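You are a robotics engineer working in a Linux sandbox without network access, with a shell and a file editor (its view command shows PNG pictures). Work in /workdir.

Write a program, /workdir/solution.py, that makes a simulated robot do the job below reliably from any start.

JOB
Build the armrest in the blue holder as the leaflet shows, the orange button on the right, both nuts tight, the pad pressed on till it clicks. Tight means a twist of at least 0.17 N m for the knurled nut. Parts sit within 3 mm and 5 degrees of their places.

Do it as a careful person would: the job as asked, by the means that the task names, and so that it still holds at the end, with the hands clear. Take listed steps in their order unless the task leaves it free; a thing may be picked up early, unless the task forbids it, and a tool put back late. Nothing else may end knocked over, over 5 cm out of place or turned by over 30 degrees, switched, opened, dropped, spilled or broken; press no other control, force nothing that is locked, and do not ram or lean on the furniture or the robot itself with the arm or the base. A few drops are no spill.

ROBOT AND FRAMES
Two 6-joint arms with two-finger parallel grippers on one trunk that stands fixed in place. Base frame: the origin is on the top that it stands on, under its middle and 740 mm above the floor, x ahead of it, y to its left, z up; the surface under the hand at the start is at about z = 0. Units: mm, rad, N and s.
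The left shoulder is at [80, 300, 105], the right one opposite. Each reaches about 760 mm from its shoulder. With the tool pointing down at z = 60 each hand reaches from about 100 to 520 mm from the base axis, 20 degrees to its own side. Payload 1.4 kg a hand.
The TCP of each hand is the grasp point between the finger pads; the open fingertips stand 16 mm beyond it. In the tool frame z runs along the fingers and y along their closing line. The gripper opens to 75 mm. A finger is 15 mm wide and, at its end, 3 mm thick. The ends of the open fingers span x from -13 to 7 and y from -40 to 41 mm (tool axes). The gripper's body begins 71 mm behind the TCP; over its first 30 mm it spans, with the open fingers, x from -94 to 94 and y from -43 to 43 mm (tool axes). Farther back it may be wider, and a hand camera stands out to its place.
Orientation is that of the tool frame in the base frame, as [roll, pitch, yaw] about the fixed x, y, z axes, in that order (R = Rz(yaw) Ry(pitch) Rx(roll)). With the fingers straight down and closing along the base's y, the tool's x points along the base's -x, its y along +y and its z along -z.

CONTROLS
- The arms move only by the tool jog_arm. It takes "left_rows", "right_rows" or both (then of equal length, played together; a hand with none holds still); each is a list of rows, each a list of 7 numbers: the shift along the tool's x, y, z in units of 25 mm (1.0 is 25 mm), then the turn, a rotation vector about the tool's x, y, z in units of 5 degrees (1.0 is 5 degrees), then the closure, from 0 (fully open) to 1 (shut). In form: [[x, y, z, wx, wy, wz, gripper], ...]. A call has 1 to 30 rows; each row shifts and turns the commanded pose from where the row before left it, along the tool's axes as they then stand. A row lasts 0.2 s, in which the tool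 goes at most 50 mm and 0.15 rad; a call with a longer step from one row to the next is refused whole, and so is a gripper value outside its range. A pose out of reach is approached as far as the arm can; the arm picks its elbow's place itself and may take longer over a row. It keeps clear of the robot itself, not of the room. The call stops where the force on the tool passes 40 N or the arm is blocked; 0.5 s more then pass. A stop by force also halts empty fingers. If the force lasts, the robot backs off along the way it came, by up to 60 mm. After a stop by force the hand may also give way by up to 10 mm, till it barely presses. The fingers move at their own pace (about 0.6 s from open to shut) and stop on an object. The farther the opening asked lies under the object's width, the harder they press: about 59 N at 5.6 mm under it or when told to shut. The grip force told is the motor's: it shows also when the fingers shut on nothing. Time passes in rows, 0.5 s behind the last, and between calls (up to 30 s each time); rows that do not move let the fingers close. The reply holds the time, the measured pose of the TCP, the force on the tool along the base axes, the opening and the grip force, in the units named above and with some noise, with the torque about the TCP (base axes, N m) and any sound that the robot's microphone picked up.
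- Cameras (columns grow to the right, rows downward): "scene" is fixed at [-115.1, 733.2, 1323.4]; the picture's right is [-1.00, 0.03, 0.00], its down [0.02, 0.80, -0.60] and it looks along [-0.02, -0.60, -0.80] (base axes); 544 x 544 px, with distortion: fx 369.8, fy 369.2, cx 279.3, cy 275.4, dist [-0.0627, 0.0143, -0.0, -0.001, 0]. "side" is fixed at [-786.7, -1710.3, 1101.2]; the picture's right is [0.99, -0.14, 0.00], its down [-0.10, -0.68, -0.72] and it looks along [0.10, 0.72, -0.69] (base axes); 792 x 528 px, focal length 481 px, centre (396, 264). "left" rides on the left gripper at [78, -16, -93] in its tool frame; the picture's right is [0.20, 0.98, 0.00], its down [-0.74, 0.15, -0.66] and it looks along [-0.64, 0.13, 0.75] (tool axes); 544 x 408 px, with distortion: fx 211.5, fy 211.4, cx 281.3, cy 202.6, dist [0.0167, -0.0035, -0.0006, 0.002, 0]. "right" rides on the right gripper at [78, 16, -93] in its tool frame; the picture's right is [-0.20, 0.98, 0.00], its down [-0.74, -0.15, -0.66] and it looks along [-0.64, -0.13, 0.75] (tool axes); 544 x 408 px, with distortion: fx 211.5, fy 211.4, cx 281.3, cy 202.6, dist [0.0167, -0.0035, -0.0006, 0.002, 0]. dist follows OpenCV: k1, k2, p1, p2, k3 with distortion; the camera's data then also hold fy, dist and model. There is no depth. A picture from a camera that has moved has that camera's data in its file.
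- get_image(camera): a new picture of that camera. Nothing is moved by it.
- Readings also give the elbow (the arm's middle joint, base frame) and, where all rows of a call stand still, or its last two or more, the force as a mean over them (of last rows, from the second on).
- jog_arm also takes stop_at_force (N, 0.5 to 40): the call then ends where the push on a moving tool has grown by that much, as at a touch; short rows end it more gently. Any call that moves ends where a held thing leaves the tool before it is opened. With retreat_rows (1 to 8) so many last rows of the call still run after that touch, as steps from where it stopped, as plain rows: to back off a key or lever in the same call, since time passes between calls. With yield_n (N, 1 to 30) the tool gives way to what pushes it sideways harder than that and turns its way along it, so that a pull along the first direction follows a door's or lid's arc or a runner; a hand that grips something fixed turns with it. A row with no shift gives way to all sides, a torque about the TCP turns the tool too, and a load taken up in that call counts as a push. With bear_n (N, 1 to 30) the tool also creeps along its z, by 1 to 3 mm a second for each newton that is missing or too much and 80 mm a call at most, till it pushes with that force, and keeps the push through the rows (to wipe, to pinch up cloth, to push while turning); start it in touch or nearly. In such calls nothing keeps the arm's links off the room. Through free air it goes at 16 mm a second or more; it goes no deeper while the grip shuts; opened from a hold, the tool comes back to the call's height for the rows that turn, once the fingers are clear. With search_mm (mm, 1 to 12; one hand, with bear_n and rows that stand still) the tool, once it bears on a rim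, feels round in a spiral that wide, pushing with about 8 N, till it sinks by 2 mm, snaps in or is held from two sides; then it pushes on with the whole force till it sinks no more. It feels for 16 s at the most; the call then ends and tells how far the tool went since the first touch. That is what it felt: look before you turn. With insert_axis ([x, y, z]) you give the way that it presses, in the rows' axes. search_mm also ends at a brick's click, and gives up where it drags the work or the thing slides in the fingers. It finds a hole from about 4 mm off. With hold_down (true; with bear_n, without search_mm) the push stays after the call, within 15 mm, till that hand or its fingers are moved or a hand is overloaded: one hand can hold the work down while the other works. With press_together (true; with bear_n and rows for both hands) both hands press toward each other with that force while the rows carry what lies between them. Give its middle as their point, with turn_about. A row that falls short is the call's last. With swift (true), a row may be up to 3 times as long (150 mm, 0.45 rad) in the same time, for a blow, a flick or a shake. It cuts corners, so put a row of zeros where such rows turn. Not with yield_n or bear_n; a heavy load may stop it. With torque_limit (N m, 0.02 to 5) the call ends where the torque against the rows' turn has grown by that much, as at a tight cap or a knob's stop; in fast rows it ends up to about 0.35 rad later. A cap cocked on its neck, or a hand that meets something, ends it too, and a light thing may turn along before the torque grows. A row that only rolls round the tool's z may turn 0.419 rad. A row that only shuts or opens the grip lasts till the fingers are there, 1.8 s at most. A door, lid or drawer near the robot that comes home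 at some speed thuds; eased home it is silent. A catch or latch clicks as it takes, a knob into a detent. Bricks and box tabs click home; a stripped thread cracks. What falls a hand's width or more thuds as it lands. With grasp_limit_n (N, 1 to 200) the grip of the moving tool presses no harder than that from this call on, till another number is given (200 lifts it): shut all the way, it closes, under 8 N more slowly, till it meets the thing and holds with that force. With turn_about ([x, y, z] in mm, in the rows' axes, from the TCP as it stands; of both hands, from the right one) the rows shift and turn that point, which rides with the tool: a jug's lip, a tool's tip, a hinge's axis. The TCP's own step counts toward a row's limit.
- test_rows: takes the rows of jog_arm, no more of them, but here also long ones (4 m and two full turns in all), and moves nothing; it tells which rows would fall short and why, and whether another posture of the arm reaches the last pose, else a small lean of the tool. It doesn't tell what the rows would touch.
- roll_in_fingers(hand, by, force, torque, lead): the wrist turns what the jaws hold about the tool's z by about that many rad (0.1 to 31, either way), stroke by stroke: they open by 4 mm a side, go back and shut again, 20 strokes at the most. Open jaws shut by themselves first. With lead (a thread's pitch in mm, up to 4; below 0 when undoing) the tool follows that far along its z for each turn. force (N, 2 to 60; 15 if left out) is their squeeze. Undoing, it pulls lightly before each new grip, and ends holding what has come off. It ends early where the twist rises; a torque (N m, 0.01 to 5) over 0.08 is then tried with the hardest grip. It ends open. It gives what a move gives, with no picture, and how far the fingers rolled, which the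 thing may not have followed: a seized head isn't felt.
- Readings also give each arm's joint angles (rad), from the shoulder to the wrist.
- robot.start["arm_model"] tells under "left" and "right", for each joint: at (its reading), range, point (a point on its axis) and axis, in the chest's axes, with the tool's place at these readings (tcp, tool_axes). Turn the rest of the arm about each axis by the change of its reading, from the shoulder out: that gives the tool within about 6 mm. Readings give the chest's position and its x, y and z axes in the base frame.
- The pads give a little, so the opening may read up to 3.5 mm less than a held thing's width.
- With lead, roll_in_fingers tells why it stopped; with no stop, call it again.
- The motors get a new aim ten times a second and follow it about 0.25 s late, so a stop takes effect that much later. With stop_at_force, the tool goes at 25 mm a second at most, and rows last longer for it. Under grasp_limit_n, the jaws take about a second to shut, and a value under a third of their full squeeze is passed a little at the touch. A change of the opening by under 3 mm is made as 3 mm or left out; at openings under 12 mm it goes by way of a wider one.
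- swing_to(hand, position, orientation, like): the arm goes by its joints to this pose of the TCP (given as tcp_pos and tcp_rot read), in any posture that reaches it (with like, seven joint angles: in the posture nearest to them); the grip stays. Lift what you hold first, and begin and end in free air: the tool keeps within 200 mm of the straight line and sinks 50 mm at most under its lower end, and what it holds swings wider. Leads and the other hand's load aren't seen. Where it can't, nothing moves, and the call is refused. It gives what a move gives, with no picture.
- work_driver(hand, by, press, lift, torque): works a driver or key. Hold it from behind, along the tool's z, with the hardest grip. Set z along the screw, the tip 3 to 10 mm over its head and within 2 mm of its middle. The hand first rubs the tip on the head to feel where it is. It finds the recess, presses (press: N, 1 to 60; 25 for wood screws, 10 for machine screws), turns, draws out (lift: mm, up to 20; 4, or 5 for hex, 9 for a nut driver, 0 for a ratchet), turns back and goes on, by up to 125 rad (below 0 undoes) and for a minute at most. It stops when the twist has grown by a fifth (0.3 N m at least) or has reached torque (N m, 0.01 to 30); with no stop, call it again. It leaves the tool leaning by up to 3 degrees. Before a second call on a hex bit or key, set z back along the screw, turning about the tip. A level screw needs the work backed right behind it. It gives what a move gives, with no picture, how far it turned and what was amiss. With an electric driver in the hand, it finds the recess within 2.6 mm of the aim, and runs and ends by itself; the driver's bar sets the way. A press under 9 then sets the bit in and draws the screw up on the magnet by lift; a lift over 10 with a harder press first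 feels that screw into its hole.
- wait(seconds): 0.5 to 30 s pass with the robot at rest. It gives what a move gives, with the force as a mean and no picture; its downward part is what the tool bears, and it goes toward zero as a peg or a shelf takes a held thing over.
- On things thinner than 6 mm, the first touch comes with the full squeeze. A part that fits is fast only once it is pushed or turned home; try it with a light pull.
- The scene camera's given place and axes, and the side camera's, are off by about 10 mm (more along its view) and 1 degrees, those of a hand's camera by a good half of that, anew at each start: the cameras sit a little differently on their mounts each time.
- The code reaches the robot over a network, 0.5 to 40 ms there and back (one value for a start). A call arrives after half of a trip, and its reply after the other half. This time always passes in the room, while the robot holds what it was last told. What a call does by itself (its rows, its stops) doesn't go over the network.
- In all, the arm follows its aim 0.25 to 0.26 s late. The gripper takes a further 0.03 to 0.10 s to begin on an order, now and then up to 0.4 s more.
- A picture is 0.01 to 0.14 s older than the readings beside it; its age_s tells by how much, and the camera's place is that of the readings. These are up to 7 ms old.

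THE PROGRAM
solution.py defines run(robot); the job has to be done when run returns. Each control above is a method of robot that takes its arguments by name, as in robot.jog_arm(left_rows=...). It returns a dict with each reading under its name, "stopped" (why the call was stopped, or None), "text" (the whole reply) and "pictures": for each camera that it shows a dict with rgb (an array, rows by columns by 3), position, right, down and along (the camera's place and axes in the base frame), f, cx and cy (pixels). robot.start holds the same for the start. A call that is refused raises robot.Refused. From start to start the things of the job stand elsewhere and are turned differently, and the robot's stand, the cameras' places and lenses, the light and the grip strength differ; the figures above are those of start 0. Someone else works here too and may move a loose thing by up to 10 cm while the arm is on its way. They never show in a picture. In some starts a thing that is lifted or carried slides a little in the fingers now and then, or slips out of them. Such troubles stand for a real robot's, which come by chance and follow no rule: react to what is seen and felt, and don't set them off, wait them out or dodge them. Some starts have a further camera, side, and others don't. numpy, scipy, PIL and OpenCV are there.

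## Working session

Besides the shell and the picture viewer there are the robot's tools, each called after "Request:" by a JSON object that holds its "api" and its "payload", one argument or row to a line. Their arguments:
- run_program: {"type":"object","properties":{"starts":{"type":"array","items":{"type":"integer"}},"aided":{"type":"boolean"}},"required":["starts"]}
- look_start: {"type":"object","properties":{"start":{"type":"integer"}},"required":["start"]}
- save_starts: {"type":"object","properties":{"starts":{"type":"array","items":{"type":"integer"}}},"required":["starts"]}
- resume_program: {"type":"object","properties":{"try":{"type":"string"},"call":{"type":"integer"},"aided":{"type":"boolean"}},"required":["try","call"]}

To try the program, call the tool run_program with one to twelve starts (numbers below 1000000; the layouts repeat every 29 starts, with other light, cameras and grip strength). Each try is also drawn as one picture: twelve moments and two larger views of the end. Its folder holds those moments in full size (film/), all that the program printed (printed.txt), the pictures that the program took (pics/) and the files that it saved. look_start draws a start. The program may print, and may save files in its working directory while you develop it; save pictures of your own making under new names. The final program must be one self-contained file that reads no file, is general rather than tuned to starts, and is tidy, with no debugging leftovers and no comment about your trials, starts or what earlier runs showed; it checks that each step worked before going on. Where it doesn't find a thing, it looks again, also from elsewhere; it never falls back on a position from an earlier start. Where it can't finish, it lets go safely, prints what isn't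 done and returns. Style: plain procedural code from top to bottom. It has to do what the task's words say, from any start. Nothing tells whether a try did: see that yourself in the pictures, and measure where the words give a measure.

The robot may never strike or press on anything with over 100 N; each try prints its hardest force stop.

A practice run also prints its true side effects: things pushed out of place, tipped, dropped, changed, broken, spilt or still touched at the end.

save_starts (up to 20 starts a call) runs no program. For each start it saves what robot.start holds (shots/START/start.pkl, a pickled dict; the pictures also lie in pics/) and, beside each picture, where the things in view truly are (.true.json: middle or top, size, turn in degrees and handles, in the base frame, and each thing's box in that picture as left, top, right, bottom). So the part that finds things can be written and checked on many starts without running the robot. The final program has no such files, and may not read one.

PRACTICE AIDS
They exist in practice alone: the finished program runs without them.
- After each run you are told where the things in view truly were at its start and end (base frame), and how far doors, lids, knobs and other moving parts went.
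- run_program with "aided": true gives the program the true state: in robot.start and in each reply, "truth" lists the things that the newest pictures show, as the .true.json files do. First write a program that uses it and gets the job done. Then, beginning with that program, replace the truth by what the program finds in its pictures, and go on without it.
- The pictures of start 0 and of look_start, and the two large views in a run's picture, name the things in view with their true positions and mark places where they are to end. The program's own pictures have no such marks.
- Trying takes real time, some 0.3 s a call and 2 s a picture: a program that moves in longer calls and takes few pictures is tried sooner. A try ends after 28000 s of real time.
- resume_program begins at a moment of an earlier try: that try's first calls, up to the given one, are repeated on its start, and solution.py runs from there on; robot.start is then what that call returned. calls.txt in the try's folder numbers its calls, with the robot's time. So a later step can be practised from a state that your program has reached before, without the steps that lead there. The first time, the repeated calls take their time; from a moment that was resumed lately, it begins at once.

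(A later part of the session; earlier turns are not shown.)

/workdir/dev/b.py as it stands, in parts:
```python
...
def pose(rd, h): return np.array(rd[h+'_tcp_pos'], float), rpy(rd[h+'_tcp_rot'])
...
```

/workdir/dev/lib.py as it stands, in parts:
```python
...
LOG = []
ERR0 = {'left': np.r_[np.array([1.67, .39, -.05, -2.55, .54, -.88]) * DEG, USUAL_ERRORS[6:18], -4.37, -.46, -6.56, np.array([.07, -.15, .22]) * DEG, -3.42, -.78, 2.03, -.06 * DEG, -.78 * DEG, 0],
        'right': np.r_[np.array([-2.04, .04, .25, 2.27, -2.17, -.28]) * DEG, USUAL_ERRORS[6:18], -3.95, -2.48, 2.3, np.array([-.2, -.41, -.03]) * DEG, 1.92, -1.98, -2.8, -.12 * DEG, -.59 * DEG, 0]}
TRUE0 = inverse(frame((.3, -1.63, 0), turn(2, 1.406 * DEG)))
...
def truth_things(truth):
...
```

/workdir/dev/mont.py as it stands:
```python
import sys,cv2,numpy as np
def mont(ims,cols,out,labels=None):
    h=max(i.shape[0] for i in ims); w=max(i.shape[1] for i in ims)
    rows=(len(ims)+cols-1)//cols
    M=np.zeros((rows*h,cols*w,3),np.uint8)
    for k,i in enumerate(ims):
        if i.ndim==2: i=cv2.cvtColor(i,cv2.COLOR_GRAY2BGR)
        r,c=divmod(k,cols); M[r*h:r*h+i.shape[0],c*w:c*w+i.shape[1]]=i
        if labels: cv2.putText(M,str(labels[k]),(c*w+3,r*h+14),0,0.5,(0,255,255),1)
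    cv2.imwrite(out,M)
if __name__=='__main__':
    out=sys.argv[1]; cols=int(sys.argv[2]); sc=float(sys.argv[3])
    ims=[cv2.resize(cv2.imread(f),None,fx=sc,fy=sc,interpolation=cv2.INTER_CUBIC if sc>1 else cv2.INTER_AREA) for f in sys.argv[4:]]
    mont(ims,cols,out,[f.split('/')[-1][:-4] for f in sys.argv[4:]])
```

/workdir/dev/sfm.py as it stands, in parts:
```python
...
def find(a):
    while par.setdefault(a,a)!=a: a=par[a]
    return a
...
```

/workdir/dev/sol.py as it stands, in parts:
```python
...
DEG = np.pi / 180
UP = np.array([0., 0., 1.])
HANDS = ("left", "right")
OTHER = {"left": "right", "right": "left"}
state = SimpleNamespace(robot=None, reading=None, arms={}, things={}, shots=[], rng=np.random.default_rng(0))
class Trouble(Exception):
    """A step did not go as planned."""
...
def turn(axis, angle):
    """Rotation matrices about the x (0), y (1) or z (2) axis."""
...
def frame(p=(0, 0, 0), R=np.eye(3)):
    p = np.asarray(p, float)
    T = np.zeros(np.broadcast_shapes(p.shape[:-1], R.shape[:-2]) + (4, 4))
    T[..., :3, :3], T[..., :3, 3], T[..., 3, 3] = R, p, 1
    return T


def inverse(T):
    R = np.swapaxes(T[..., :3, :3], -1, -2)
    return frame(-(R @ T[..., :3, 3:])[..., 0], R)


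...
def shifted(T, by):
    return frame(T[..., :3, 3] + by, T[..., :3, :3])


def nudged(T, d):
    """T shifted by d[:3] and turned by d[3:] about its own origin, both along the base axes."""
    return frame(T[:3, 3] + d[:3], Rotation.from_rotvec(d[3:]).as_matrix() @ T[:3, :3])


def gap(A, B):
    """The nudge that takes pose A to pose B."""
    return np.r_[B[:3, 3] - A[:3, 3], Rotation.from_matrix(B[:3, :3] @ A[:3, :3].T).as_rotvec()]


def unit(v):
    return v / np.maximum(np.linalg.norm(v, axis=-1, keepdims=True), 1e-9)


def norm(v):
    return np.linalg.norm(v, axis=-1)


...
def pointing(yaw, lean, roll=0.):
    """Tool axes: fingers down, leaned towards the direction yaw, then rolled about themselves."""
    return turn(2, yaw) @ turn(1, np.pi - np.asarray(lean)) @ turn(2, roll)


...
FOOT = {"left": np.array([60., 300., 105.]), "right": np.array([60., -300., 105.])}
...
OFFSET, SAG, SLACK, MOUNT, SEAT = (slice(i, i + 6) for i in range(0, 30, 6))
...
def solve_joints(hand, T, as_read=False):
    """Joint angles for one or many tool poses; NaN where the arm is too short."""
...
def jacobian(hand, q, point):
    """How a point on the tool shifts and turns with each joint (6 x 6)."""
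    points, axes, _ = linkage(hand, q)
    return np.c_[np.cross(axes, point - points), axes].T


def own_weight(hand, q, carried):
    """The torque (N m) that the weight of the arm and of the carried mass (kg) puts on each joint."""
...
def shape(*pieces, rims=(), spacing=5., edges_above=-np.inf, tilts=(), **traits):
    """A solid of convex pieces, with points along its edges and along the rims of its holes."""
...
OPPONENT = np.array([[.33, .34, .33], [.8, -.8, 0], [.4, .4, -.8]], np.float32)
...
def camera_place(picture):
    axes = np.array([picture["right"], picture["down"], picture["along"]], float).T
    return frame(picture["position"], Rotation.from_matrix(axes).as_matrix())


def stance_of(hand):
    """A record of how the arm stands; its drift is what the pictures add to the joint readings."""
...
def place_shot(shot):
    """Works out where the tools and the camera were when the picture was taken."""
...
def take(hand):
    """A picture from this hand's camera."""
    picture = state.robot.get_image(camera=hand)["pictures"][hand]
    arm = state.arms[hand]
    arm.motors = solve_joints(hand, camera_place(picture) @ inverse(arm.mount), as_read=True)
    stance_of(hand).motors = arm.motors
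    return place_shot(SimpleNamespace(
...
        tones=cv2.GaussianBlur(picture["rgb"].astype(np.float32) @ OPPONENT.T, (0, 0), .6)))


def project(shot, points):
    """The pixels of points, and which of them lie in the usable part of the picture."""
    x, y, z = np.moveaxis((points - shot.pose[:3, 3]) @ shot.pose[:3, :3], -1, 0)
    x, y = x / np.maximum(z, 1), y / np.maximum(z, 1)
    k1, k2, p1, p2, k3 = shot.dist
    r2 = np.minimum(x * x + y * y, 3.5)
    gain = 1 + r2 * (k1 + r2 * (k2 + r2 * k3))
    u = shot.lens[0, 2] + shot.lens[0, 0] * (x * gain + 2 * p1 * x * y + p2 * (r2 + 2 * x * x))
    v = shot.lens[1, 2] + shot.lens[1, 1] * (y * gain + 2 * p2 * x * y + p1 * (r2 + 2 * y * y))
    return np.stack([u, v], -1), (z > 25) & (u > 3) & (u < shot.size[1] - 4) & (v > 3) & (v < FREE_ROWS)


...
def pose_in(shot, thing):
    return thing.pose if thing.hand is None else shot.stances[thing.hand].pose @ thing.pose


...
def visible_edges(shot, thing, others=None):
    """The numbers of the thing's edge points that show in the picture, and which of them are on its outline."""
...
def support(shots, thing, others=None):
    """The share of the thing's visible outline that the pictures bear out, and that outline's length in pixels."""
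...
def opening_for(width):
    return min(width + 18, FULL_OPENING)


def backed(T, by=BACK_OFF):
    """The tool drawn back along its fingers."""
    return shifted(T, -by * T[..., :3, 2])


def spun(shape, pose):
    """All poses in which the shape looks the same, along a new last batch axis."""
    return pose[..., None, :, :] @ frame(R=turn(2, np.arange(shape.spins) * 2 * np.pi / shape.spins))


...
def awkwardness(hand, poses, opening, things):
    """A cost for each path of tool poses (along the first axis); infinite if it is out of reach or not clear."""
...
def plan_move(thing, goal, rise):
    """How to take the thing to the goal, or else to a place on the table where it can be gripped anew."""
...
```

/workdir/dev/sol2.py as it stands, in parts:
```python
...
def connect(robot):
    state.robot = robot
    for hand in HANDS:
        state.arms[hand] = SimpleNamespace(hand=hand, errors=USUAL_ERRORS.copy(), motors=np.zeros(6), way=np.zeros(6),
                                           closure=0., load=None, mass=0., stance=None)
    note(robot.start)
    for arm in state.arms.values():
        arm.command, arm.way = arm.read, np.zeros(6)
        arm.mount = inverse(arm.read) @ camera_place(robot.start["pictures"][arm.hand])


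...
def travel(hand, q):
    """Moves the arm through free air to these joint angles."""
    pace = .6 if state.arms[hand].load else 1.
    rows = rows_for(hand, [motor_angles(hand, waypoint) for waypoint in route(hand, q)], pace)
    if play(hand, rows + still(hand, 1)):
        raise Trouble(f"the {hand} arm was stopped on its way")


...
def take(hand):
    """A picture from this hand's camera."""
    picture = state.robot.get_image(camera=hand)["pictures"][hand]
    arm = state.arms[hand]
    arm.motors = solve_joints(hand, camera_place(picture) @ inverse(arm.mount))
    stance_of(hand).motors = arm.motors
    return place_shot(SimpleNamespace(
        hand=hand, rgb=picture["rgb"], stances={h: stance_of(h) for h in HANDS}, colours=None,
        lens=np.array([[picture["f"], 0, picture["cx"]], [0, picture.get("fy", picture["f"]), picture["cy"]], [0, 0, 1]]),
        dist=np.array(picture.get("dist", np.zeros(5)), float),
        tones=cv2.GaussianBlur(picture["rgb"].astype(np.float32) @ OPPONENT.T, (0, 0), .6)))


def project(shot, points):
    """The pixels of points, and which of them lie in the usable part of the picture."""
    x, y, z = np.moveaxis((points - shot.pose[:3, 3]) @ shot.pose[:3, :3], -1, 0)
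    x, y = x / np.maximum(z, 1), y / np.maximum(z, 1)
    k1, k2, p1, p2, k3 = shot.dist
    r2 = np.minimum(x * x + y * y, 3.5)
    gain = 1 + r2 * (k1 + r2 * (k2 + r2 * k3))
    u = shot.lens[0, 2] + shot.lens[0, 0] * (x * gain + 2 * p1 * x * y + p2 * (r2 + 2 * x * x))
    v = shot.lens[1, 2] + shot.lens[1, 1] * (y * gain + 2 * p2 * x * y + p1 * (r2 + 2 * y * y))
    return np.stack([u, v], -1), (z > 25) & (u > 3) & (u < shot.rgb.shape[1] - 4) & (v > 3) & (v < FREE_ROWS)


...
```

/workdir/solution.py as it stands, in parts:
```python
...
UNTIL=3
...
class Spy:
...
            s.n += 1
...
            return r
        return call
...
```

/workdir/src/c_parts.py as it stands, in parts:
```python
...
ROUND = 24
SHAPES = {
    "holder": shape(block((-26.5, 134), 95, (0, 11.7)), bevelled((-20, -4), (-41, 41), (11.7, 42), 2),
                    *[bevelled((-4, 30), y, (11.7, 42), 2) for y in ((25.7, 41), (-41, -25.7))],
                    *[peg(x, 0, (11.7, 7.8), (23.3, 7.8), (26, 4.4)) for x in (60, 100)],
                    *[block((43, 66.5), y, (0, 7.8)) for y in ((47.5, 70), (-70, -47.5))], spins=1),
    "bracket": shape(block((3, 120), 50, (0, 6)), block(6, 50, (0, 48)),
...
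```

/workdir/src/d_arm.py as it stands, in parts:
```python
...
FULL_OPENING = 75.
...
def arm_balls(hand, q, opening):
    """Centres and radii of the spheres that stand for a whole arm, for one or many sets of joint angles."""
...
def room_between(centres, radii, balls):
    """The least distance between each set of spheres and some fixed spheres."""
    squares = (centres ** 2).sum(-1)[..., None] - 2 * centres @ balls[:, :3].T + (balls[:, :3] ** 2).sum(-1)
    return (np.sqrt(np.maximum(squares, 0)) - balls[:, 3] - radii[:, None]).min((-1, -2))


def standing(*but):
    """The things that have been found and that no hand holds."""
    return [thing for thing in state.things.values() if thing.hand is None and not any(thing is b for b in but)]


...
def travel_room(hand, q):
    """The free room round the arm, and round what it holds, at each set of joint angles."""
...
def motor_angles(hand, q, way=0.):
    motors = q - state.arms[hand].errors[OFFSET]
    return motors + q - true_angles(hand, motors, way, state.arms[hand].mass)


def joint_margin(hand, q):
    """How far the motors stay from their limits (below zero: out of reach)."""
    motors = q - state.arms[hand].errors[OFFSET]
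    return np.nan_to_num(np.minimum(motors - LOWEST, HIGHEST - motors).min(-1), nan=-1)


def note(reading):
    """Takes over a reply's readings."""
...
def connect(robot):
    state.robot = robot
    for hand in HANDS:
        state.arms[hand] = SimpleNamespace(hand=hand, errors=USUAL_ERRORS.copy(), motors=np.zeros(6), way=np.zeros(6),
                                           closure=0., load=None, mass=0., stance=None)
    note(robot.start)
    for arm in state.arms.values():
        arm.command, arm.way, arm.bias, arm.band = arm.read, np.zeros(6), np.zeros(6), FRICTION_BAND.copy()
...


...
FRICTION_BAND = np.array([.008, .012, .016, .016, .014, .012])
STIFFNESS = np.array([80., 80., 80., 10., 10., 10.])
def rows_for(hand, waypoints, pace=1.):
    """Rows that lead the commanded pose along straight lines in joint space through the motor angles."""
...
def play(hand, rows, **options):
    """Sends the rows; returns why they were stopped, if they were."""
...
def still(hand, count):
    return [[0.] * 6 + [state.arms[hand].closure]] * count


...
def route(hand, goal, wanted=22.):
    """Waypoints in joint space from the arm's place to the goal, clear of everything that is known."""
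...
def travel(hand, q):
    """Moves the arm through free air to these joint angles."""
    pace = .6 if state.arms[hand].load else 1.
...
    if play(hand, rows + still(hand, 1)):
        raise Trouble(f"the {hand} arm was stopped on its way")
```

```bash
cd /workdir && sed -i 's/site((0, 0, 8), 1, 10.8, 12)/site((0, 0, 8.5), 1, 10.8, 12.5)/' src/c_parts.py && cat > src/h_steer.py <<'E'


# ---------------------------------------------------------------- fine moves

LANDING_SPREAD = np.array([.0025, .004, .004, .0025, .0022, .0025])
JOINT_SETS = np.array(list(itertools.product((0., 1.), repeat=6)))[1:]
PARKED = np.array([-.9, -.4, 1.3, 1.2, 1.57, 0.])


def holding_offset(hand):
    """How far the command has to lie from the motors for the joints to rest in the middle of their friction."""
    arm = state.arms[hand]
    return arm.bias - (own_weight(hand, arm.motors, arm.mass) - own_weight(hand, arm.motors, 0.)) / STIFFNESS


def drive(hand, path, free=True, **options):
    """Leads the motors along a path, each command ahead by the joint's friction; in free air that lead is learnt."""
    arm = state.arms[hand]
    ways = np.sign(np.diff(np.vstack([arm.motors, path]), axis=0).round(4))
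    commands = path + holding_offset(hand) + ways * arm.band
    stopped = play(hand, rows_for(hand, commands) + still(hand, 1), **options)
    if free and not stopped:
        short = (path[-1] - arm.motors).clip(-.012, .012) * abs(ways[-1])
        arm.bias = (arm.bias + .25 * short).clip(-.05, .05)
        arm.band = (arm.band + .12 * short * ways[-1]).clip(.4 * FRICTION_BAND, 2.5 * FRICTION_BAND)
    return stopped


def glide(hand, by, about_point=None, step=9., **options):
    """Shifts and turns the tool by a nudge about a point, on a straight line."""
    arm = state.arms[hand]
    pivot = frame(arm.pose[:3, 3] if about_point is None else about_point)
    count = int(max(norm(by[:3]) / step, norm(by[3:]) / .09)) + 1
    poses = [nudged(pivot, by * (i + 1) / count) @ inverse(pivot) @ arm.pose for i in range(count)]
    q = solve_joints(hand, np.array(poses))
    if joint_margin(hand, q).min() < .02:
        raise Trouble(f"the {hand} arm cannot reach that far")
    return drive(hand, motor_angles(hand, q, arm.way), **options)


def trim(hand, by, point, tolerance, **options):
    """Makes a small nudge with those joints alone that get nearest to it, since each one lands a little off."""
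    arm = state.arms[hand]
    J, wanted = jacobian(hand, arm.q, point) / tolerance[:, None], by / tolerance
    chosen = J * JOINT_SETS[:, None]
    across = chosen.transpose(0, 2, 1)
    moves = np.linalg.solve(across @ chosen + np.eye(6) * 150, (across @ wanted)[..., None])[..., 0]
    costs = ((wanted - moves @ J.T) ** 2).sum(1) + JOINT_SETS @ ((J * LANDING_SPREAD) ** 2).sum(0)
    move = moves[costs.argmin()]
    slack = (np.sign(move) - arm.way) * abs(np.sign(move)) * arm.errors[SLACK]
    return drive(hand, (arm.motors + move - slack)[None], **options)


def steer(hand, goal, tolerance, tries=4):
    """Brings the tool to a pose close by, to within the tolerance (mm, rad) as far as the readings tell."""
    arm = state.arms[hand]
    for _ in range(tries):
        error = gap(arm.pose, goal)
        if (abs(error) < tolerance).all():
            return
        if glide(hand, error) if norm(error[:3]) > 7 else trim(hand, error, arm.pose[:3, 3], tolerance):
            raise Trouble(f"the {hand} hand met something")


def set_fingers(hand, opening, **options):
    """Opens or shuts the fingers; returns the width between them."""
    arm = state.arms[hand]
    arm.closure = float(np.clip(1 - opening / FULL_OPENING, 0, 1))
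    play(hand, still(hand, 1), **options)
    return arm.opening


def park(hand):
    """Takes the arm out of the way."""
    if abs(state.arms[hand].q - PARKED).max() > .15:
        travel(hand, PARKED)
E
cat > src/i_handle.py <<'E'


# ---------------------------------------------------------------- watching

ON_TABLE, IN_HAND, ON_SEAT = (8, 8, .3, .2, .2, 4), (2.5, 1.5, 2.5, 2.5, 4, 2.5), (2, 2, 1, .8, .8, 1)


def virtual_shot(hand, q):
    """The picture, without its pixels, that the hand's camera would take from there."""
    arm = state.arms[hand]
    stance = SimpleNamespace(hand=hand, motors=motor_angles(hand, q), way=np.zeros(6), opening=arm.opening, mass=arm.mass,
                             drift=np.zeros(6))
    return place_shot(SimpleNamespace(hand=hand, stances={hand: stance, OTHER[hand]: stance_of(OTHER[hand])},
                                      lens=arm.lens, dist=arm.dist, size=arm.size))


def viewpoints(hand, target, distances, count=3000):
    """Random joint angles, clear of everything, from which the camera faces the target; and its way to the target."""
    arm, draw = state.arms[hand], state.rng.uniform
    R = pointing(np.arctan2(*(target - FOOT[hand])[1::-1]) + draw(-1.6, 1.6, count), draw(-10, 105, count) * DEG,
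                 draw(-1.9, 1.9, count))
    sight = unit(np.c_[draw(-.4, .4, count), draw(-.65, -.3, count), np.ones(count)]) @ arm.mount[:3, :3].T
    offset = arm.mount[:3, 3] + sight * draw(*distances, (count, 1))
    q = solve_joints(hand, frame(target - (R @ offset[..., None])[..., 0], R))
    able = np.flatnonzero(joint_margin(hand, q) > .05)[:250]
    able = able[travel_room(hand, q[able]) > 20] if len(able) else able
    return q[able], (R[able] @ (offset - arm.mount[:3, 3])[able, :, None])[..., 0]


def take_post(hand, thing, base, joint, tool_poses):
    """Puts this hand where its camera sees the joint from the side, clear of the other hand at those poses."""
    worker = state.arms[OTHER[hand]]
    centres, radii = arm_balls(worker.hand, solve_joints(worker.hand, np.array(tool_poses)), FULL_OPENING)
    swept = np.column_stack([centres[:, 1::2].reshape(-1, 3), np.tile(radii[1::2], len(centres))])
    swept = swept[np.isfinite(swept[:, 0])]
    own_sight = unit(joint - (worker.pose @ worker.mount)[:3, 3])
    for distances in ((130, 200), (190, 300), (280, 420)):
        q, sights = viewpoints(hand, joint, distances)
        clear = room_between(*arm_balls(hand, q, state.arms[hand].opening), swept) > 20 if len(q) else []
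        q, sights = q[clear], sights[clear]
        sideways = norm(np.cross(unit(sights), own_sight)) + 2 * abs(np.cross(unit(sights), own_sight)[:, 2])
        worth = sideways * norm(sights[:, :2]) / norm(sights) ** 2
        ranked = []
        for i in np.argsort(-worth)[:14]:
            shot = virtual_shot(hand, q[i])
            seen = [part.shape.length[visible_edges(shot, part)[0]].sum() / part.shape.length.sum() for part in (thing, base)]
            ranked.append((worth[i] * np.prod(seen), i))
        for merit, i in sorted(ranked, reverse=True)[:3]:
            try:
                if merit > 0:
                    return travel(hand, q[i])
            except Trouble:
                continue
    return None


# ---------------------------------------------------------------- picking up and setting down

GRIP_TOLERANCE = np.array([1.5, 1.5, 1.2, .03, .03, .03])


def pick_up(thing, move):
    """Grips the thing as planned and lifts it."""
    hand, arm = move.hand, state.arms[move.hand]
    park(OTHER[hand])
    hold = spun(thing.shape, np.eye(4))[move.spin] @ move.hold
    arm.closure = 1 - opening_for(move.width) / FULL_OPENING
    travel(hand, solve_joints(hand, backed(thing.pose @ hold)))
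    for stand_off in (12, 0):
        shot = take(hand)
        fit([shot], [thing], [ON_TABLE if stand_off else np.multiply(ON_TABLE, .3)])
        print("  pick", thing.name, support([shot], thing), thing.pose[:3, 3])
        steer(hand, backed(thing.pose @ hold, stand_off), GRIP_TOLERANCE * (1 + stand_off / 6))
    width = set_fingers(hand, 0)
    print("  width", width, gap(arm.pose, thing.pose @ hold))
    if not move.width - 4.5 < width < move.width + 2:
        raise Trouble(f"the {thing.name} is not between the fingers")
    held = inverse(arm.pose) @ thing.pose
    thing.pose = shifted(inverse(hold), (held @ hold)[:3, 3] * (1, 0, 1))
    thing.hand, arm.load, arm.mass = hand, thing, thing.shape.mass
    glide(hand, np.r_[0, 0, 36, 0, 0, 0.])
    shot = take(hand)
    before = thing.pose
    fit([shot], [thing], [IN_HAND], reaches=(12, 8, 5, 3, 2, 2))
    print("  in hand", support([shot], thing), gap(before, thing.pose) / (1, 1, 1, DEG, DEG, DEG))


def let_go(hand, width):
    """Opens the fingers round the held thing and draws them back."""
    arm = state.arms[hand]
    thing, arm.load, arm.mass = arm.load, None, 0.
    drive(hand, arm.motors[None])
    thing.pose, thing.hand = arm.pose @ thing.pose, None
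    set_fingers(hand, opening_for(width))
    glide(hand, gap(arm.pose, backed(arm.pose)), step=14)


def aim_for(hand, goal, rise):
    """Of the like poses of the held thing at the goal, the one that suits the arm best."""
    arm = state.arms[hand]
    goals = spun(arm.load.shape, goal)
    tools = goals @ inverse(arm.load.pose)
    costs = awkwardness(hand, np.array([tools, backed(tools), shifted(tools, UP * rise)]), arm.opening + 8, standing())
    if np.isfinite(costs.min()):
        return goals[costs.argmin()]
    return goals[joint_margin(hand, solve_joints(hand, np.array([tools, shifted(tools, UP * rise)]))).min(0).argmax()]


def set_on_table(hand, spot, width):
    """Lowers the held thing until the table bears it and lets go."""
    arm = state.arms[hand]
    thing, spot = arm.load, aim_for(hand, spot, 30)
    travel(hand, solve_joints(hand, shifted(spot, UP * 30) @ inverse(thing.pose)))
    fit([take(hand)], [thing], [IN_HAND])
    steer(hand, shifted(spot, UP * 5) @ inverse(thing.pose), GRIP_TOLERANCE * 1.5)
    glide(hand, gap(arm.pose, shifted(spot, UP * -3) @ inverse(thing.pose)), step=4, free=False)
    print("  on table", gap(arm.pose @ thing.pose, spot))
    let_go(hand, width)
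    thing.pose = shifted(spot, (thing.pose - spot)[:3, 3] * (1, 1, 0))


def guide_on(hand, base, seat, entry, play_mm, stop=0.):
    """Guides the held thing onto the base; the two meet at entry mm above the seat, and it goes down to stop."""
    arm, thing = state.arms[hand], state.arms[hand].load
    seat = inverse(base.pose) @ aim_for(hand, base.pose @ seat, entry + 12)
    tools = [shifted(base.pose @ seat, UP * height) @ inverse(thing.pose) for height in (entry + 12, stop)]
    travel(hand, solve_joints(hand, tools[0]))
    take_post(OTHER[hand], thing, base, (base.pose @ seat)[:3, 3] + UP * entry, tools + [backed(tools[1])])
    round_part = thing.shape.spins == ROUND
    tolerance = np.array([play_mm, play_mm, 2.5, .02, .02, .1 if round_part else play_mm / thing.shape.reach])
    lowest = np.inf
    for attempt in range(24):
        shots = [take(h) for h in HANDS]
        spreads = fit(shots, [thing, base], [np.multiply(IN_HAND, 1 if attempt == 0 else .5), ON_SEAT],
                      reaches=(8, 5, 3, 2, 2) if attempt == 0 else (5, 3, 2, 2))
        now = pose_in(shots[0], thing)
        error = gap(now, base.pose @ seat)
        height = -error[2]
        print("  guide", thing.name, (error / (1, 1, 1, DEG, DEG, DEG)).round(1), [[round(support([s], t)[0], 2) for s in shots] for t in (thing, base)],
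              spreads[:, :3].ravel().round(1), gap(arm.pose, arm.command)[:3].round(0))
        if height < stop + 1.2 or stop + 4 > height > lowest - .5:
            return height
        if height < entry - 2.5:
            lowest = min(lowest, height)
            stopped = glide(hand, np.r_[error[:2], max(stop - 3 - height, -45), error[3:]], now[:3, 3], step=6, free=False)
        elif height < entry + 7 and norm(error[:2] / tolerance[:2]) < 1 and (abs(error[3:]) < 1.5 * tolerance[3:]).all():
            stopped = trim(hand, np.r_[error[:2], max(entry - 7, stop - 2) - height, error[3:]], now[:3, 3], tolerance, free=False)
        else:
            stopped = trim(hand, error + np.r_[UP * (entry + 3.5), 0, 0, 0], now[:3, 3], tolerance, free=height > entry + 1)
        if stopped:
            raise Trouble(f"the {thing.name} was stopped on its way down")
    raise Trouble(f"the {thing.name} does not go onto the {base.name}")


def fetch(thing, goal, rise):
    """Picks the thing up in a grip that suits the goal, putting it down in between if need be."""
    for _ in range(5):
        move = plan_move(thing, goal, rise)
        print("move", thing.name, move.hand, round(move.cost, 1), move.width, None if move.goal is None else move.goal[:3, 3], move.hold[2, :3])
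        pick_up(thing, move)
        if move.goal is None:
            return move
        set_on_table(move.hand, move.goal, move.width)
    raise Trouble(f"no grip on the {thing.name} suits its seat")
E
python - <<'E'
s=open('/workdir/src/e_see.py').read()
s=s.replace('''        hand=hand, rgb=picture["rgb"], stances={h: stance_of(h) for h in HANDS}, colours=None,
        lens=np.array([[picture["f"], 0, picture["cx"]], [0, picture.get("fy", picture["f"]), picture["cy"]], [0, 0, 1]]),
        dist=np.array(picture.get("dist", np.zeros(5)), float),
''','''        hand=hand, rgb=picture["rgb"], stances={h: stance_of(h) for h in HANDS}, lens=arm.lens, dist=arm.dist, size=arm.size,
''').replace("shot.rgb.shape[1] - 4","shot.size[1] - 4")
open('/workdir/src/e_see.py','w').write(s)
s=open('/workdir/src/d_arm.py').read()
s=s.replace('''        arm.mount = inverse(arm.read) @ camera_place(robot.start["pictures"][arm.hand])
''','''        picture = robot.start["pictures"][arm.hand]
        arm.mount, arm.size = inverse(arm.read) @ camera_place(picture), picture["rgb"].shape
        arm.lens = np.array([[picture["f"], 0, picture["cx"]], [0, picture.get("fy", picture["f"]), picture["cy"]], [0, 0, 1]])
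        arm.dist = np.array(picture.get("dist", np.zeros(5)), float)
''')
s=s.replace('''    rows = rows_for(hand, [motor_angles(hand, waypoint) for waypoint in route(hand, q)], pace)
''','''    rows = rows_for(hand, [motor_angles(hand, waypoint) + holding_offset(hand) for waypoint in route(hand, q)], pace)
''')
open('/workdir/src/d_arm.py','w').write(s)
E
cat > dev/spy.py <<'E'
import base64, zlib, traceback
class Spy:
    """counts and logs the calls"""
    def __init__(s, robot, n=0): s.r, s.n, s.start, s.Refused = robot, n, robot.start, robot.Refused
    def __getattr__(s, name):
        def call(**kw):
            try: r = getattr(s.r, name)(**kw)
            except s.r.Refused as e:
                print('REFUSED', name, e); raise
            s.n += 1
            if name != 'get_image':
                if r.get('stopped'): print('   STOP', s.n, r['stopped'])
                i = r['text'].find('sound')
                if i >= 0: print('   SOUND', s.n, r['text'][i:i + 100].split('\n')[0])
            LOG.append(dict(n=s.n, name=name, kw=kw, r={k: v for k, v in r.items() if k != 'pictures'}))
            return r
        return call
def freeze():
    things = {k: {**vars(t), 'shape': [n for n, s in SHAPES.items() if s is t.shape][0]} for k, t in state.things.items()}
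    arms = {h: {**vars(a), 'load': a.load and a.load.name, 'stance': None} for h, a in state.arms.items()}
    extra = {k: v for k, v in vars(state).items() if k not in ('robot', 'things', 'arms', 'shots', 'reading')}
    return pickle.dumps((getattr(state.robot, 'n', 0), things, arms, extra))
def thaw(blob):
    n, things, arms, extra = pickle.loads(blob)
    state.things = {k: SimpleNamespace(**{**t, 'shape': SHAPES[t['shape']]}) for k, t in things.items()}
    state.arms = {h: SimpleNamespace(**{**a, 'load': a['load'] and state.things[a['load']]}) for h, a in arms.items()}
    vars(state).update(extra)
    return n
def checkpoint(name):
    open(f'ck_{name}.pkl', 'wb').write(freeze()); print('== checkpoint', name, 'call', state.robot.n, 't', state.reading['t'], 'cpu', round(time.process_time()))
_take, _fit = take, fit
def take(hand):
    s = _take(hand); s.n = getattr(state.robot, 'n', 0); return s
FITS = []
def fit(shots, things, spreads, **kw):
    rec = None
    if len(shots) <= 2:
        rec = dict(state=freeze(), shots=pickle.dumps([{k: v for k, v in vars(s).items() if k not in ('rgb', 'tones', 'colours')} for s in shots]), things=[getattr(t, 'name', '') for t in things], spreads=spreads, kw={k: v for k, v in kw.items() if k != 'others'}, n=getattr(shots[-1], 'n', 0))
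    out = _fit(shots, things, spreads, **kw)
    if rec: rec['after'] = [t.pose for t in things]; rec['drift'] = {h: s.drift for h, s in shots[-1].stances.items()}; FITS.append(rec)
    return out
def dump(): pickle.dump((LOG, FITS), open('log.pkl', 'wb'))
E
cat > dev/x_phys.py <<'E'
Z90 = turn(2, -np.pi / 2)
STEPS = [('bracket', 'holder', frame((0, 0, 11.7)), 31, 1.3, 0), ('sleeve', 'bracket', frame((0, 0, 48), Z90), 117, 1., 28),
         ('column', 'bracket', frame((0, 0, 88), Z90), 77, 1., 0), ('button', 'column', frame((47, 0, 79)), 22, 1.5, 3),
         ('spring', 'button', frame((0, 0, 30)), 7.2, 1., 1), ('cover', 'column', frame((0, 0, 99)), 36, .9, 0)]
def run(robot):
    state.robot = Spy(robot)
    if RESUME:
        state.robot.n = thaw(RESUME); note(robot.start)
    else:
        connect(state.robot)
        for h in HANDS: state.arms[h].errors = np.array(ERR0[h])
        note(robot.start)
        state.things = truth_things(robot.start['truth'])
        for t in state.things.values(): t.pose = TRUE0 @ t.pose
        state.things['holder'] = SimpleNamespace(name='holder', shape=SHAPES['holder'], pose=frame((276.75, -3.56, 0), turn(2, -1.3 * DEG)), hand=None)
        state.things['leaflet'].pose[0, 3] += 10
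        for h in HANDS: play(h, rows_for(h, [state.arms[h].motors - (0, .35, 0, 0, 0, 0)]))
        state.step = 0
    try:
        while state.step < UNTIL:
            name, base, seat, entry, tol, stop = STEPS[state.step]
            thing, base = state.things[name], state.things[base]
            if not thing.hand:
                state.move = fetch(thing, shifted(base.pose @ seat, UP * stop), entry + 12 - stop)
                checkpoint(name + '_held')
            move = state.move
            guide_on(move.hand, base, seat, entry, tol, stop)
            let_go(move.hand, move.width)
            p = spun(thing.shape, base.pose @ seat); thing.pose = p[(p[:, :3, 0] @ thing.pose[:3, 0]).argmax()]
            shots = [take(h) for h in HANDS]; before = thing.pose
            fit(shots, [thing, base], [(2, 2, 5, 1, 1, 1), ON_SEAT])
            print('  seated', name, gap(base.pose @ seat, thing.pose), support(shots, thing))
            state.step += 1
            checkpoint(name)
    except Exception: traceback.print_exc(file=__import__('sys').stdout)
    finally: dump()
E
cat > dev/build.py <<'E'
"""build.py [extra dev files...] [ck=path] [NAME=value]: concatenates src/*.py (+ dev files) into solution.py and dev/sol.py"""
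import sys,glob,os,pickle
os.chdir('/workdir')
src=''.join(open(f).read() for f in sorted(glob.glob('src/*.py')))
open('dev/sol.py','w').write(src)
args=sys.argv[1:]
if args==['final']: open('solution.py','w').write(src)
elif args:
    extra='\n\nRESUME = None\n'
    for a in args:
        if a.startswith('ck='):
            b=open(a[3:],'rb').read(); extra+=f'RESUME = {b!r}\n'; print('resume call',pickle.loads(b)[0])
        elif '=' in a: extra+=a+'\n'
    extra+=''.join('\n\n'+open('dev/'+f).read() for f in args if '=' not in f)
    open('solution.py','w').write(src+extra)
E
python dev/build.py lib.py spy.py x_phys.py UNTIL=3 && python -c "import solution"
```

```text
(no output)
```

Request:
{"api": "run_program", "payload": {
  "starts": [0],
  "aided": true
}}

```text
start 0: the program ran to its end; ended at 87 s after 109 calls; force stops 0; side effects: ar bracket is still touched; picture: runs/015_start0/film.png
truly, at the start (base frame, mm): arm bracket middle [119.0, 5.0, 83.0], turned 143.0 degrees; guide sleeve middle [244.0, 309.0, 20.0], turned -43.0 degrees; arm column middle [459.0, 91.0, 68.0], turned 111.0 degrees; height button middle [197.0, -182.0, 19.0], turned 134.0 degrees; button spring middle [463.0, -51.0, 6.0], turned -73.0 degrees; head cover middle [330.0, -275.0, 13.0], turned -97.0 degrees; knurled nut middle [79.0, -160.0, 6.0], turned -83.0 degrees; knurled nut middle [168.0, -373.0, 6.0], turned 104.0 degrees; arm pad middle [432.0, -257.0, 16.0], turned -85.0 degrees; column stand middle [366.0, 300.0, 16.0], turned -90.0 degrees; fittings board middle [256.0, -230.0, 6.0], turned -90.0 degrees; leaflet middle [612.0, -284.0, 133.0], turned -92.0 degrees
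truly, at the end (base frame, mm): arm bracket middle [335.0, -1.0, 95.0], turned -90.0 degrees; guide sleeve middle [244.0, 309.0, 20.0], turned -43.0 degrees; arm column middle [459.0, 91.0, 68.0], turned 111.0 degrees; height button middle [197.0, -182.0, 19.0], turned 134.0 degrees; button spring middle [463.0, -51.0, 6.0], turned -73.0 degrees; head cover middle [330.0, -275.0, 13.0], turned -97.0 degrees; knurled nut middle [79.0, -160.0, 6.0], turned -83.0 degrees; knurled nut middle [168.0, -373.0, 6.0], turned 104.0 degrees; arm pad middle [432.0, -257.0, 16.0], turned -85.0 degrees; fittings board middle [256.0, -230.0, 6.0], turned -90.0 degrees; column stand middle [366.0, 300.0, 16.0], turned -90.0 degrees; leaflet middle [612.0, -284.0, 133.0], turned -92.0 degrees
(0.42), np.float64(0.63)], [np.float64(0.92), np.float64(0.8)]] [0.2 0.2 0.7 0.6 0.6 0.5] [16. -4. 24.]
  guide bracket [  1.4  -1.2 -33.8  -0.4  -0.4  -0.1] [[np.float64(0.43), np.float64(0.63)], [np.float64(0.92), np.float64(0.8)]] [0.2 0.2 0.6 0.6 0.6 0.5] [17. -4. 24.]
  guide bracket [  1.2  -1.1 -33.7  -0.3  -0.5  -0.1] [[np.float64(0.43), np.float64(0.62)], [np.float64(0.93), np.float64(0.81)]] [0.2 0.2 0.6 0.6 0.6 0.5] [17. -4. 24.]
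  guide bracket [  1.2  -1.1 -33.6  -0.4  -0.5  -0. ] [[np.float64(0.43), np.float64(0.63)], [np.float64(0.92), np.float64(0.8)]] [0.2 0.2 0.6 0.6 0.6 0.5] [17. -4. 24.]
  guide bracket [  1.1  -1.  -33.5  -0.3  -0.5  -0. ] [[np.float64(0.43), np.float64(0.63)], [np.float64(0.92), np.float64(0.8)]] [0.2 0.2 0.6 0.6 0.6 0.5] [17. -4. 24.]
  guide bracket [  1.1  -1.  -33.5  -0.3  -0.5  -0.1] [[np.float64(0.44), np.float64(0.63)], [np.float64(0.92), np.float64(0.81)]] [0.2 0.2 0.6 0.6 0.6 0.5] [17. -4. 24.]
  guide bracket [  1.   -1.  -33.5  -0.3  -0.5   0. ] [[np.float64(0.44), np.float64(0.64)], [np.float64(0.91), np.float64(0.81)]] [0.2 0.2 0.6 0.6 0.6 0.5] [17. -4. 24.]
  guide bracket [  1.   -1.  -33.5  -0.3  -0.5   0.1] [[np.float64(0.44), np.float64(0.64)], [np.float64(0.92), np.float64(0.8)]] [0.2 0.2 0.6 0.6 0.6 0.5] [17. -4. 24.]
  guide bracket [  1.   -0.9 -33.5  -0.3  -0.5   0.2] [[np.float64(0.44), np.float64(0.64)], [np.float64(0.92), np.float64(0.81)]] [0.2 0.2 0.6 0.6 0.6 0.5] [18. -4. 24.]
  guide bracket [  0.9  -0.9 -33.5  -0.3  -0.5   0.2] [[np.float64(0.43), np.float64(0.63)], [np.float64(0.91), np.float64(0.81)]] [0.2 0.2 0.6 0.6 0.6 0.5] [18. -5. 24.]
  guide bracket [  0.5  -0.6 -20.7   0.1   0.1   0.1] [[np.float64(0.39), np.float64(0.64)], [np.float64(0.93), np.float64(0.81)]] [0.3 0.2 0.7 0.6 0.6 0.5] [14. -3. 20.]
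  guide bracket [-0.3  1.1 -5.7  0.4 -0.1  0.2] [[np.float64(0.58), np.float64(0.67)], [np.float64(0.73), np.float64(0.82)]] [0.2 0.2 0.6 0.6 0.6 0.5] [15. -3.  3.]
  guide bracket [-0.3  1.1 -5.8  0.4 -0.   0.2] [[np.float64(0.59), np.float64(0.67)], [np.float64(0.77), np.float64(0.82)]] [0.2 0.2 0.5 0.6 0.6 0.5] [14. -4.  3.]
Traceback (most recent call last):
  File "solution.py", line 1192, in run
    guide_on(move.hand, base, seat, entry, tol, stop)
    ~~~~~~~~^^^^^^^^^^^^^^^^^^^^^^^^^^^^^^^^^^^^^^^^^
  File "solution.py", line 1059, in guide_on
    raise Trouble(f"the {thing.name} does not go onto the {base.name}")
<run_path>.Trouble: the bracket does not go onto the holder
```

```bash
cd /workdir; sed 's/np.float64//g' runs/015_start0/printed.txt | cut -c1-220 | head -50; ls runs/015_start0 | head -20
```

```text
move bracket right 4.1 6 [240.74 124.9    0.  ] [-0.74  0.   -0.67]
  pick bracket ((0.8721248607495433), (368.4140774495263)) [155.55  49.03   0.46]
  pick bracket ((0.895610112862212), (350.2748186000202)) [155.6   49.2    0.45]
  width 5.8 [-0.53  0.26  1.3  -0.01 -0.01 -0.  ]
  in hand ((0.925658296557216), (281.1107889121299)) [ 0.04 -0.34 -0.28  0.08 -0.27  0.15]
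  on table [-1.39  0.28  0.11  0.01  0.   -0.  ]
move bracket left 3.5 6 None [-0.87  0.   -0.5 ]
  pick bracket ((0.8725711400105589), (676.742014822375)) [242.62 126.35   0.07]
  pick bracket ((0.8671293275354252), (690.3795678503553)) [242.62 125.65   0.07]
  width 5.8 [ 0.44 -0.93 -0.19 -0.    0.01 -0.  ]
  in hand ((0.8497895385001291), (541.1308134483005)) [-0.01  0.03 -1.25  0.04  0.72 -0.17]
== checkpoint bracket_held call 35 t 51.5 cpu 1
  guide bracket [  1.7 -20.7 -31.8  -3.   -1.1  -4.3] [[(0.8), (0.49)], [(0.85), (0.86)]] [0.2 0.2 0.6 0.6 0.6 0.5] [17. -2. 16.]
  guide bracket [  3.1  -7.6 -34.7  -1.2  -0.8  -1.4] [[(0.4), (0.56)], [(0.68), (0.79)]] [0.3 0.2 0.6 0.6 0.6 0.5] [14. -4. 17.]
  guide bracket [  3.   -7.3 -34.8  -1.2  -0.6  -1.1] [[(0.38), (0.58)], [(0.89), (0.82)]] [0.3 0.2 0.6 0.6 0.6 0.5] [14. -5. 17.]
  guide bracket [  2.8  -5.  -32.8  -0.9  -0.7  -1. ] [[(0.4), (0.62)], [(0.27), (0.83)]] [0.3 0.2 0.6 0.7 0.6 0.5] [13. -5. 16.]
  guide bracket [  2.8  -4.6 -34.8  -0.9  -0.5  -0.6] [[(0.39), (0.57)], [(0.91), (0.82)]] [0.3 0.2 0.7 0.7 0.6 0.5] [12. -4. 23.]
  guide bracket [  2.6  -3.6 -34.7  -0.5  -0.3  -0.1] [[(0.43), (0.57)], [(0.86), (0.82)]] [0.2 0.2 0.7 0.7 0.6 0.5] [14. -6. 17.]
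  guide bracket [  1.8  -1.4 -33.4  -0.4  -0.3   0.3] [[(0.43), (0.61)], [(0.91), (0.83)]] [0.2 0.2 0.6 0.6 0.6 0.5] [13. -5. 19.]
  guide bracket [  1.5  -1.5 -33.8  -0.5  -0.2   0.2] [[(0.43), (0.63)], [(0.9), (0.81)]] [0.2 0.2 0.7 0.6 0.6 0.5] [15. -3. 22.]
  guide bracket [  1.6  -1.2 -33.5  -0.3  -0.3   0.4] [[(0.43), (0.61)], [(0.93), (0.82)]] [0.2 0.2 0.7 0.6 0.6 0.5] [16. -3. 23.]
  guide bracket [  1.7  -1.2 -33.7  -0.3  -0.5  -0. ] [[(0.42), (0.63)], [(0.93), (0.8)]] [0.2 0.2 0.7 0.6 0.6 0.5] [18. -3. 22.]
  guide bracket [  1.7  -1.2 -33.6  -0.4  -0.5  -0.1] [[(0.42), (0.63)], [(0.92), (0.82)]] [0.2 0.2 0.7 0.6 0.6 0.5] [16. -4. 23.]
  guide bracket [  1.5  -1.2 -33.7  -0.4  -0.5  -0.1] [[(0.42), (0.63)], [(0.92), (0.8)]] [0.2 0.2 0.7 0.6 0.6 0.5] [16. -4. 24.]
  guide bracket [  1.4  -1.2 -33.8  -0.4  -0.4  -0.1] [[(0.43), (0.63)], [(0.92), (0.8)]] [0.2 0.2 0.6 0.6 0.6 0.5] [17. -4. 24.]
  guide bracket [  1.2  -1.1 -33.7  -0.3  -0.5  -0.1] [[(0.43), (0.62)], [(0.93), (0.81)]] [0.2 0.2 0.6 0.6 0.6 0.5] [17. -4. 24.]
  guide bracket [  1.2  -1.1 -33.6  -0.4  -0.5  -0. ] [[(0.43), (0.63)], [(0.92), (0.8)]] [0.2 0.2 0.6 0.6 0.6 0.5] [17. -4. 24.]
  guide bracket [  1.1  -1.  -33.5  -0.3  -0.5  -0. ] [[(0.43), (0.63)], [(0.92), (0.8)]] [0.2 0.2 0.6 0.6 0.6 0.5] [17. -4. 24.]
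  guide bracket [  1.1  -1.  -33.5  -0.3  -0.5  -0.1] [[(0.44), (0.63)], [(0.92), (0.81)]] [0.2 0.2 0.6 0.6 0.6 0.5] [17. -4. 24.]
  guide bracket [  1.   -1.  -33.5  -0.3  -0.5   0. ] [[(0.44), (0.64)], [(0.91), (0.81)]] [0.2 0.2 0.6 0.6 0.6 0.5] [17. -4. 24.]
  guide bracket [  1.   -1.  -33.5  -0.3  -0.5   0.1] [[(0.44), (0.64)], [(0.92), (0.8)]] [0.2 0.2 0.6 0.6 0.6 0.5] [17. -4. 24.]
  guide bracket [  1.   -0.9 -33.5  -0.3  -0.5   0.2] [[(0.44), (0.64)], [(0.92), (0.81)]] [0.2 0.2 0.6 0.6 0.6 0.5] [18. -4. 24.]
  guide bracket [  0.9  -0.9 -33.5  -0.3  -0.5   0.2] [[(0.43), (0.63)], [(0.91), (0.81)]] [0.2 0.2 0.6 0.6 0.6 0.5] [18. -5. 24.]
  guide bracket [  0.5  -0.6 -20.7   0.1   0.1   0.1] [[(0.39), (0.64)], [(0.93), (0.81)]] [0.3 0.2 0.7 0.6 0.6 0.5] [14. -3. 20.]
  guide bracket [-0.3  1.1 -5.7  0.4 -0.1  0.2] [[(0.58), (0.67)], [(0.73), (0.82)]] [0.2 0.2 0.6 0.6 0.6 0.5] [15. -3.  3.]
  guide bracket [-0.3  1.1 -5.8  0.4 -0.   0.2] [[(0.59), (0.67)], [(0.77), (0.82)]] [0.2 0.2 0.5 0.6 0.6 0.5] [14. -4.  3.]
Traceback (most recent call last):
  File "solution.py", line 1192, in run
    guide_on(move.hand, base, seat, entry, tol, stop)
    ~~~~~~~~^^^^^^^^^^^^^^^^^^^^^^^^^^^^^^^^^^^^^^^^^
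  File "solution.py", line 1059, in guide_on
    raise Trouble(f"the {thing.name} does not go onto the {base.name}")
<run_path>.Trouble: the bracket does not go onto the holder
calls.txt
ck_bracket_held.pkl
film
film.png
log.pkl
pics
printed.txt
solution.py
```

View /workdir/runs/015_start0/film.png

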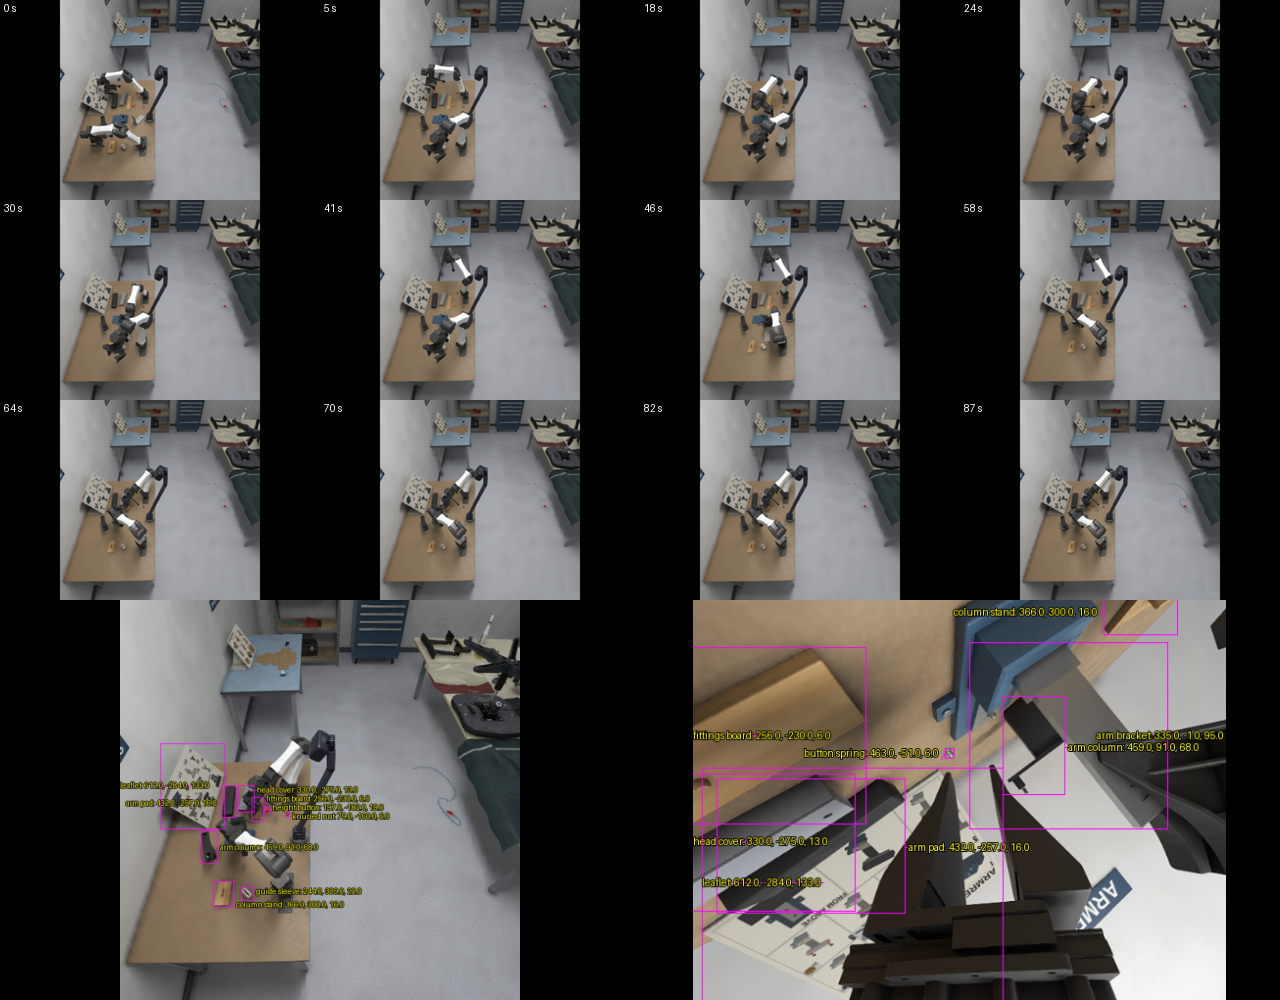

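```bash
cd /workdir/dev && cat > replay.py <<'E'
"""replay.py RUN n1 n2 ...: overlays of the logged fits whose last picture has these call numbers"""
import sys, glob, os
src=open('sol.py').read(); exec(src); exec(open('lib.py').read()); exec(open('spy.py').read())
from mont import mont
def rundir(r): return glob.glob(f'../runs/{int(r):03d}_*')[0]
def picture(d, n, hand):
    for k in (d, *sorted(glob.glob('../runs/*_' + d.split('_')[-1]), reverse=True)):
        f=f'{k}/pics/{n:03d}_{hand}.png'
        if k<=d and os.path.exists(f): return cv2.imread(f)[:,:,::-1].copy()
def restore(d, rec):
    thaw(rec['state'])
    shots=[SimpleNamespace(**s) for s in pickle.loads(rec['shots'])]
    for s in shots:
        s.rgb=picture(d,s.n,s.hand); s.tones=tones_of(s.rgb); place_shot(s)
    return shots,[state.things.get(n) for n in rec['things']]
if __name__=='__main__':
    d=rundir(sys.argv[1]); LOG,F=pickle.load(open(d+'/log.pkl','rb'))
    print([(f['n'],f['things'][0] if f['things'] else '') for f in F] if len(sys.argv)<3 else '')
    ims=[];lab=[]
    for n in sys.argv[2:]:
        rec=[f for f in F if f['n']==int(n.rstrip('br'))][-1]
        shots,things=restore(d,rec)
        if n[-1]=='r': _fit(shots,things,rec['spreads'],**rec['kw'])
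        elif n[-1]!='b':
            for t,p in zip(things,rec['after']): t.pose=p
            for h,x in rec['drift'].items(): shots[-1].stances[h].drift=x
        for s in shots:
            place_shot(s); ims.append(draw(s,things,s=1.75)); lab.append(f'{n} {s.hand}')
    if ims: mont(ims,2,'../view/a.png',lab)
E
cd .. && python - <<'E'
s=open('src/e_see.py').read()
s=s.replace('''tones=cv2.GaussianBlur(picture["rgb"].astype(np.float32) @ OPPONENT.T, (0, 0), .6)))''','''tones=tones_of(picture["rgb"])))''')
s=s.replace('''def take(hand):''','''def tones_of(rgb):
    """Brightness and two colour contrasts, with the grain smoothed."""
    return cv2.GaussianBlur(rgb.astype(np.float32) @ OPPONENT.T, (0, 0), .6)


def take(hand):''')
open('src/e_see.py','w').write(s)
E
python dev/build.py; cd dev; python replay.py 15; python replay.py 15 35 39 42 108
```

```text
[(5, 'bracket'), (7, 'bracket'), (13, 'bracket'), (16, 'bracket'), (27, 'bracket'), (29, 'bracket'), (35, 'bracket'), (39, 'bracket'), (42, 'bracket'), (45, 'bracket'), (48, 'bracket'), (51, 'bracket'), (54, 'bracket'), (57, 'bracket'), (60, 'bracket'), (63, 'bracket'), (66, 'bracket'), (69, 'bracket'), (72, 'bracket'), (75, 'bracket'), (78, 'bracket'), (81, 'bracket'), (84, 'bracket'), (87, 'bracket'), (90, 'bracket'), (93, 'bracket'), (96, 'bracket'), (99, 'bracket'), (102, 'bracket'), (105, 'bracket'), (108, 'bracket')]
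Traceback (most recent call last):
  File "/workdir/dev/replay.py", line 22, in <module>
    shots,things=restore(d,rec)
                 ~~~~~~~^^^^^^^
  File "/workdir/dev/replay.py", line 14, in restore
    s.rgb=picture(d,s.n,s.hand); s.tones=tones_of(s.rgb); place_shot(s)
                                         ~~~~~~~~^^^^^^^
  File "<string>", line 540, in tones_of
AttributeError: 'NoneType' object has no attribute 'astype'
```

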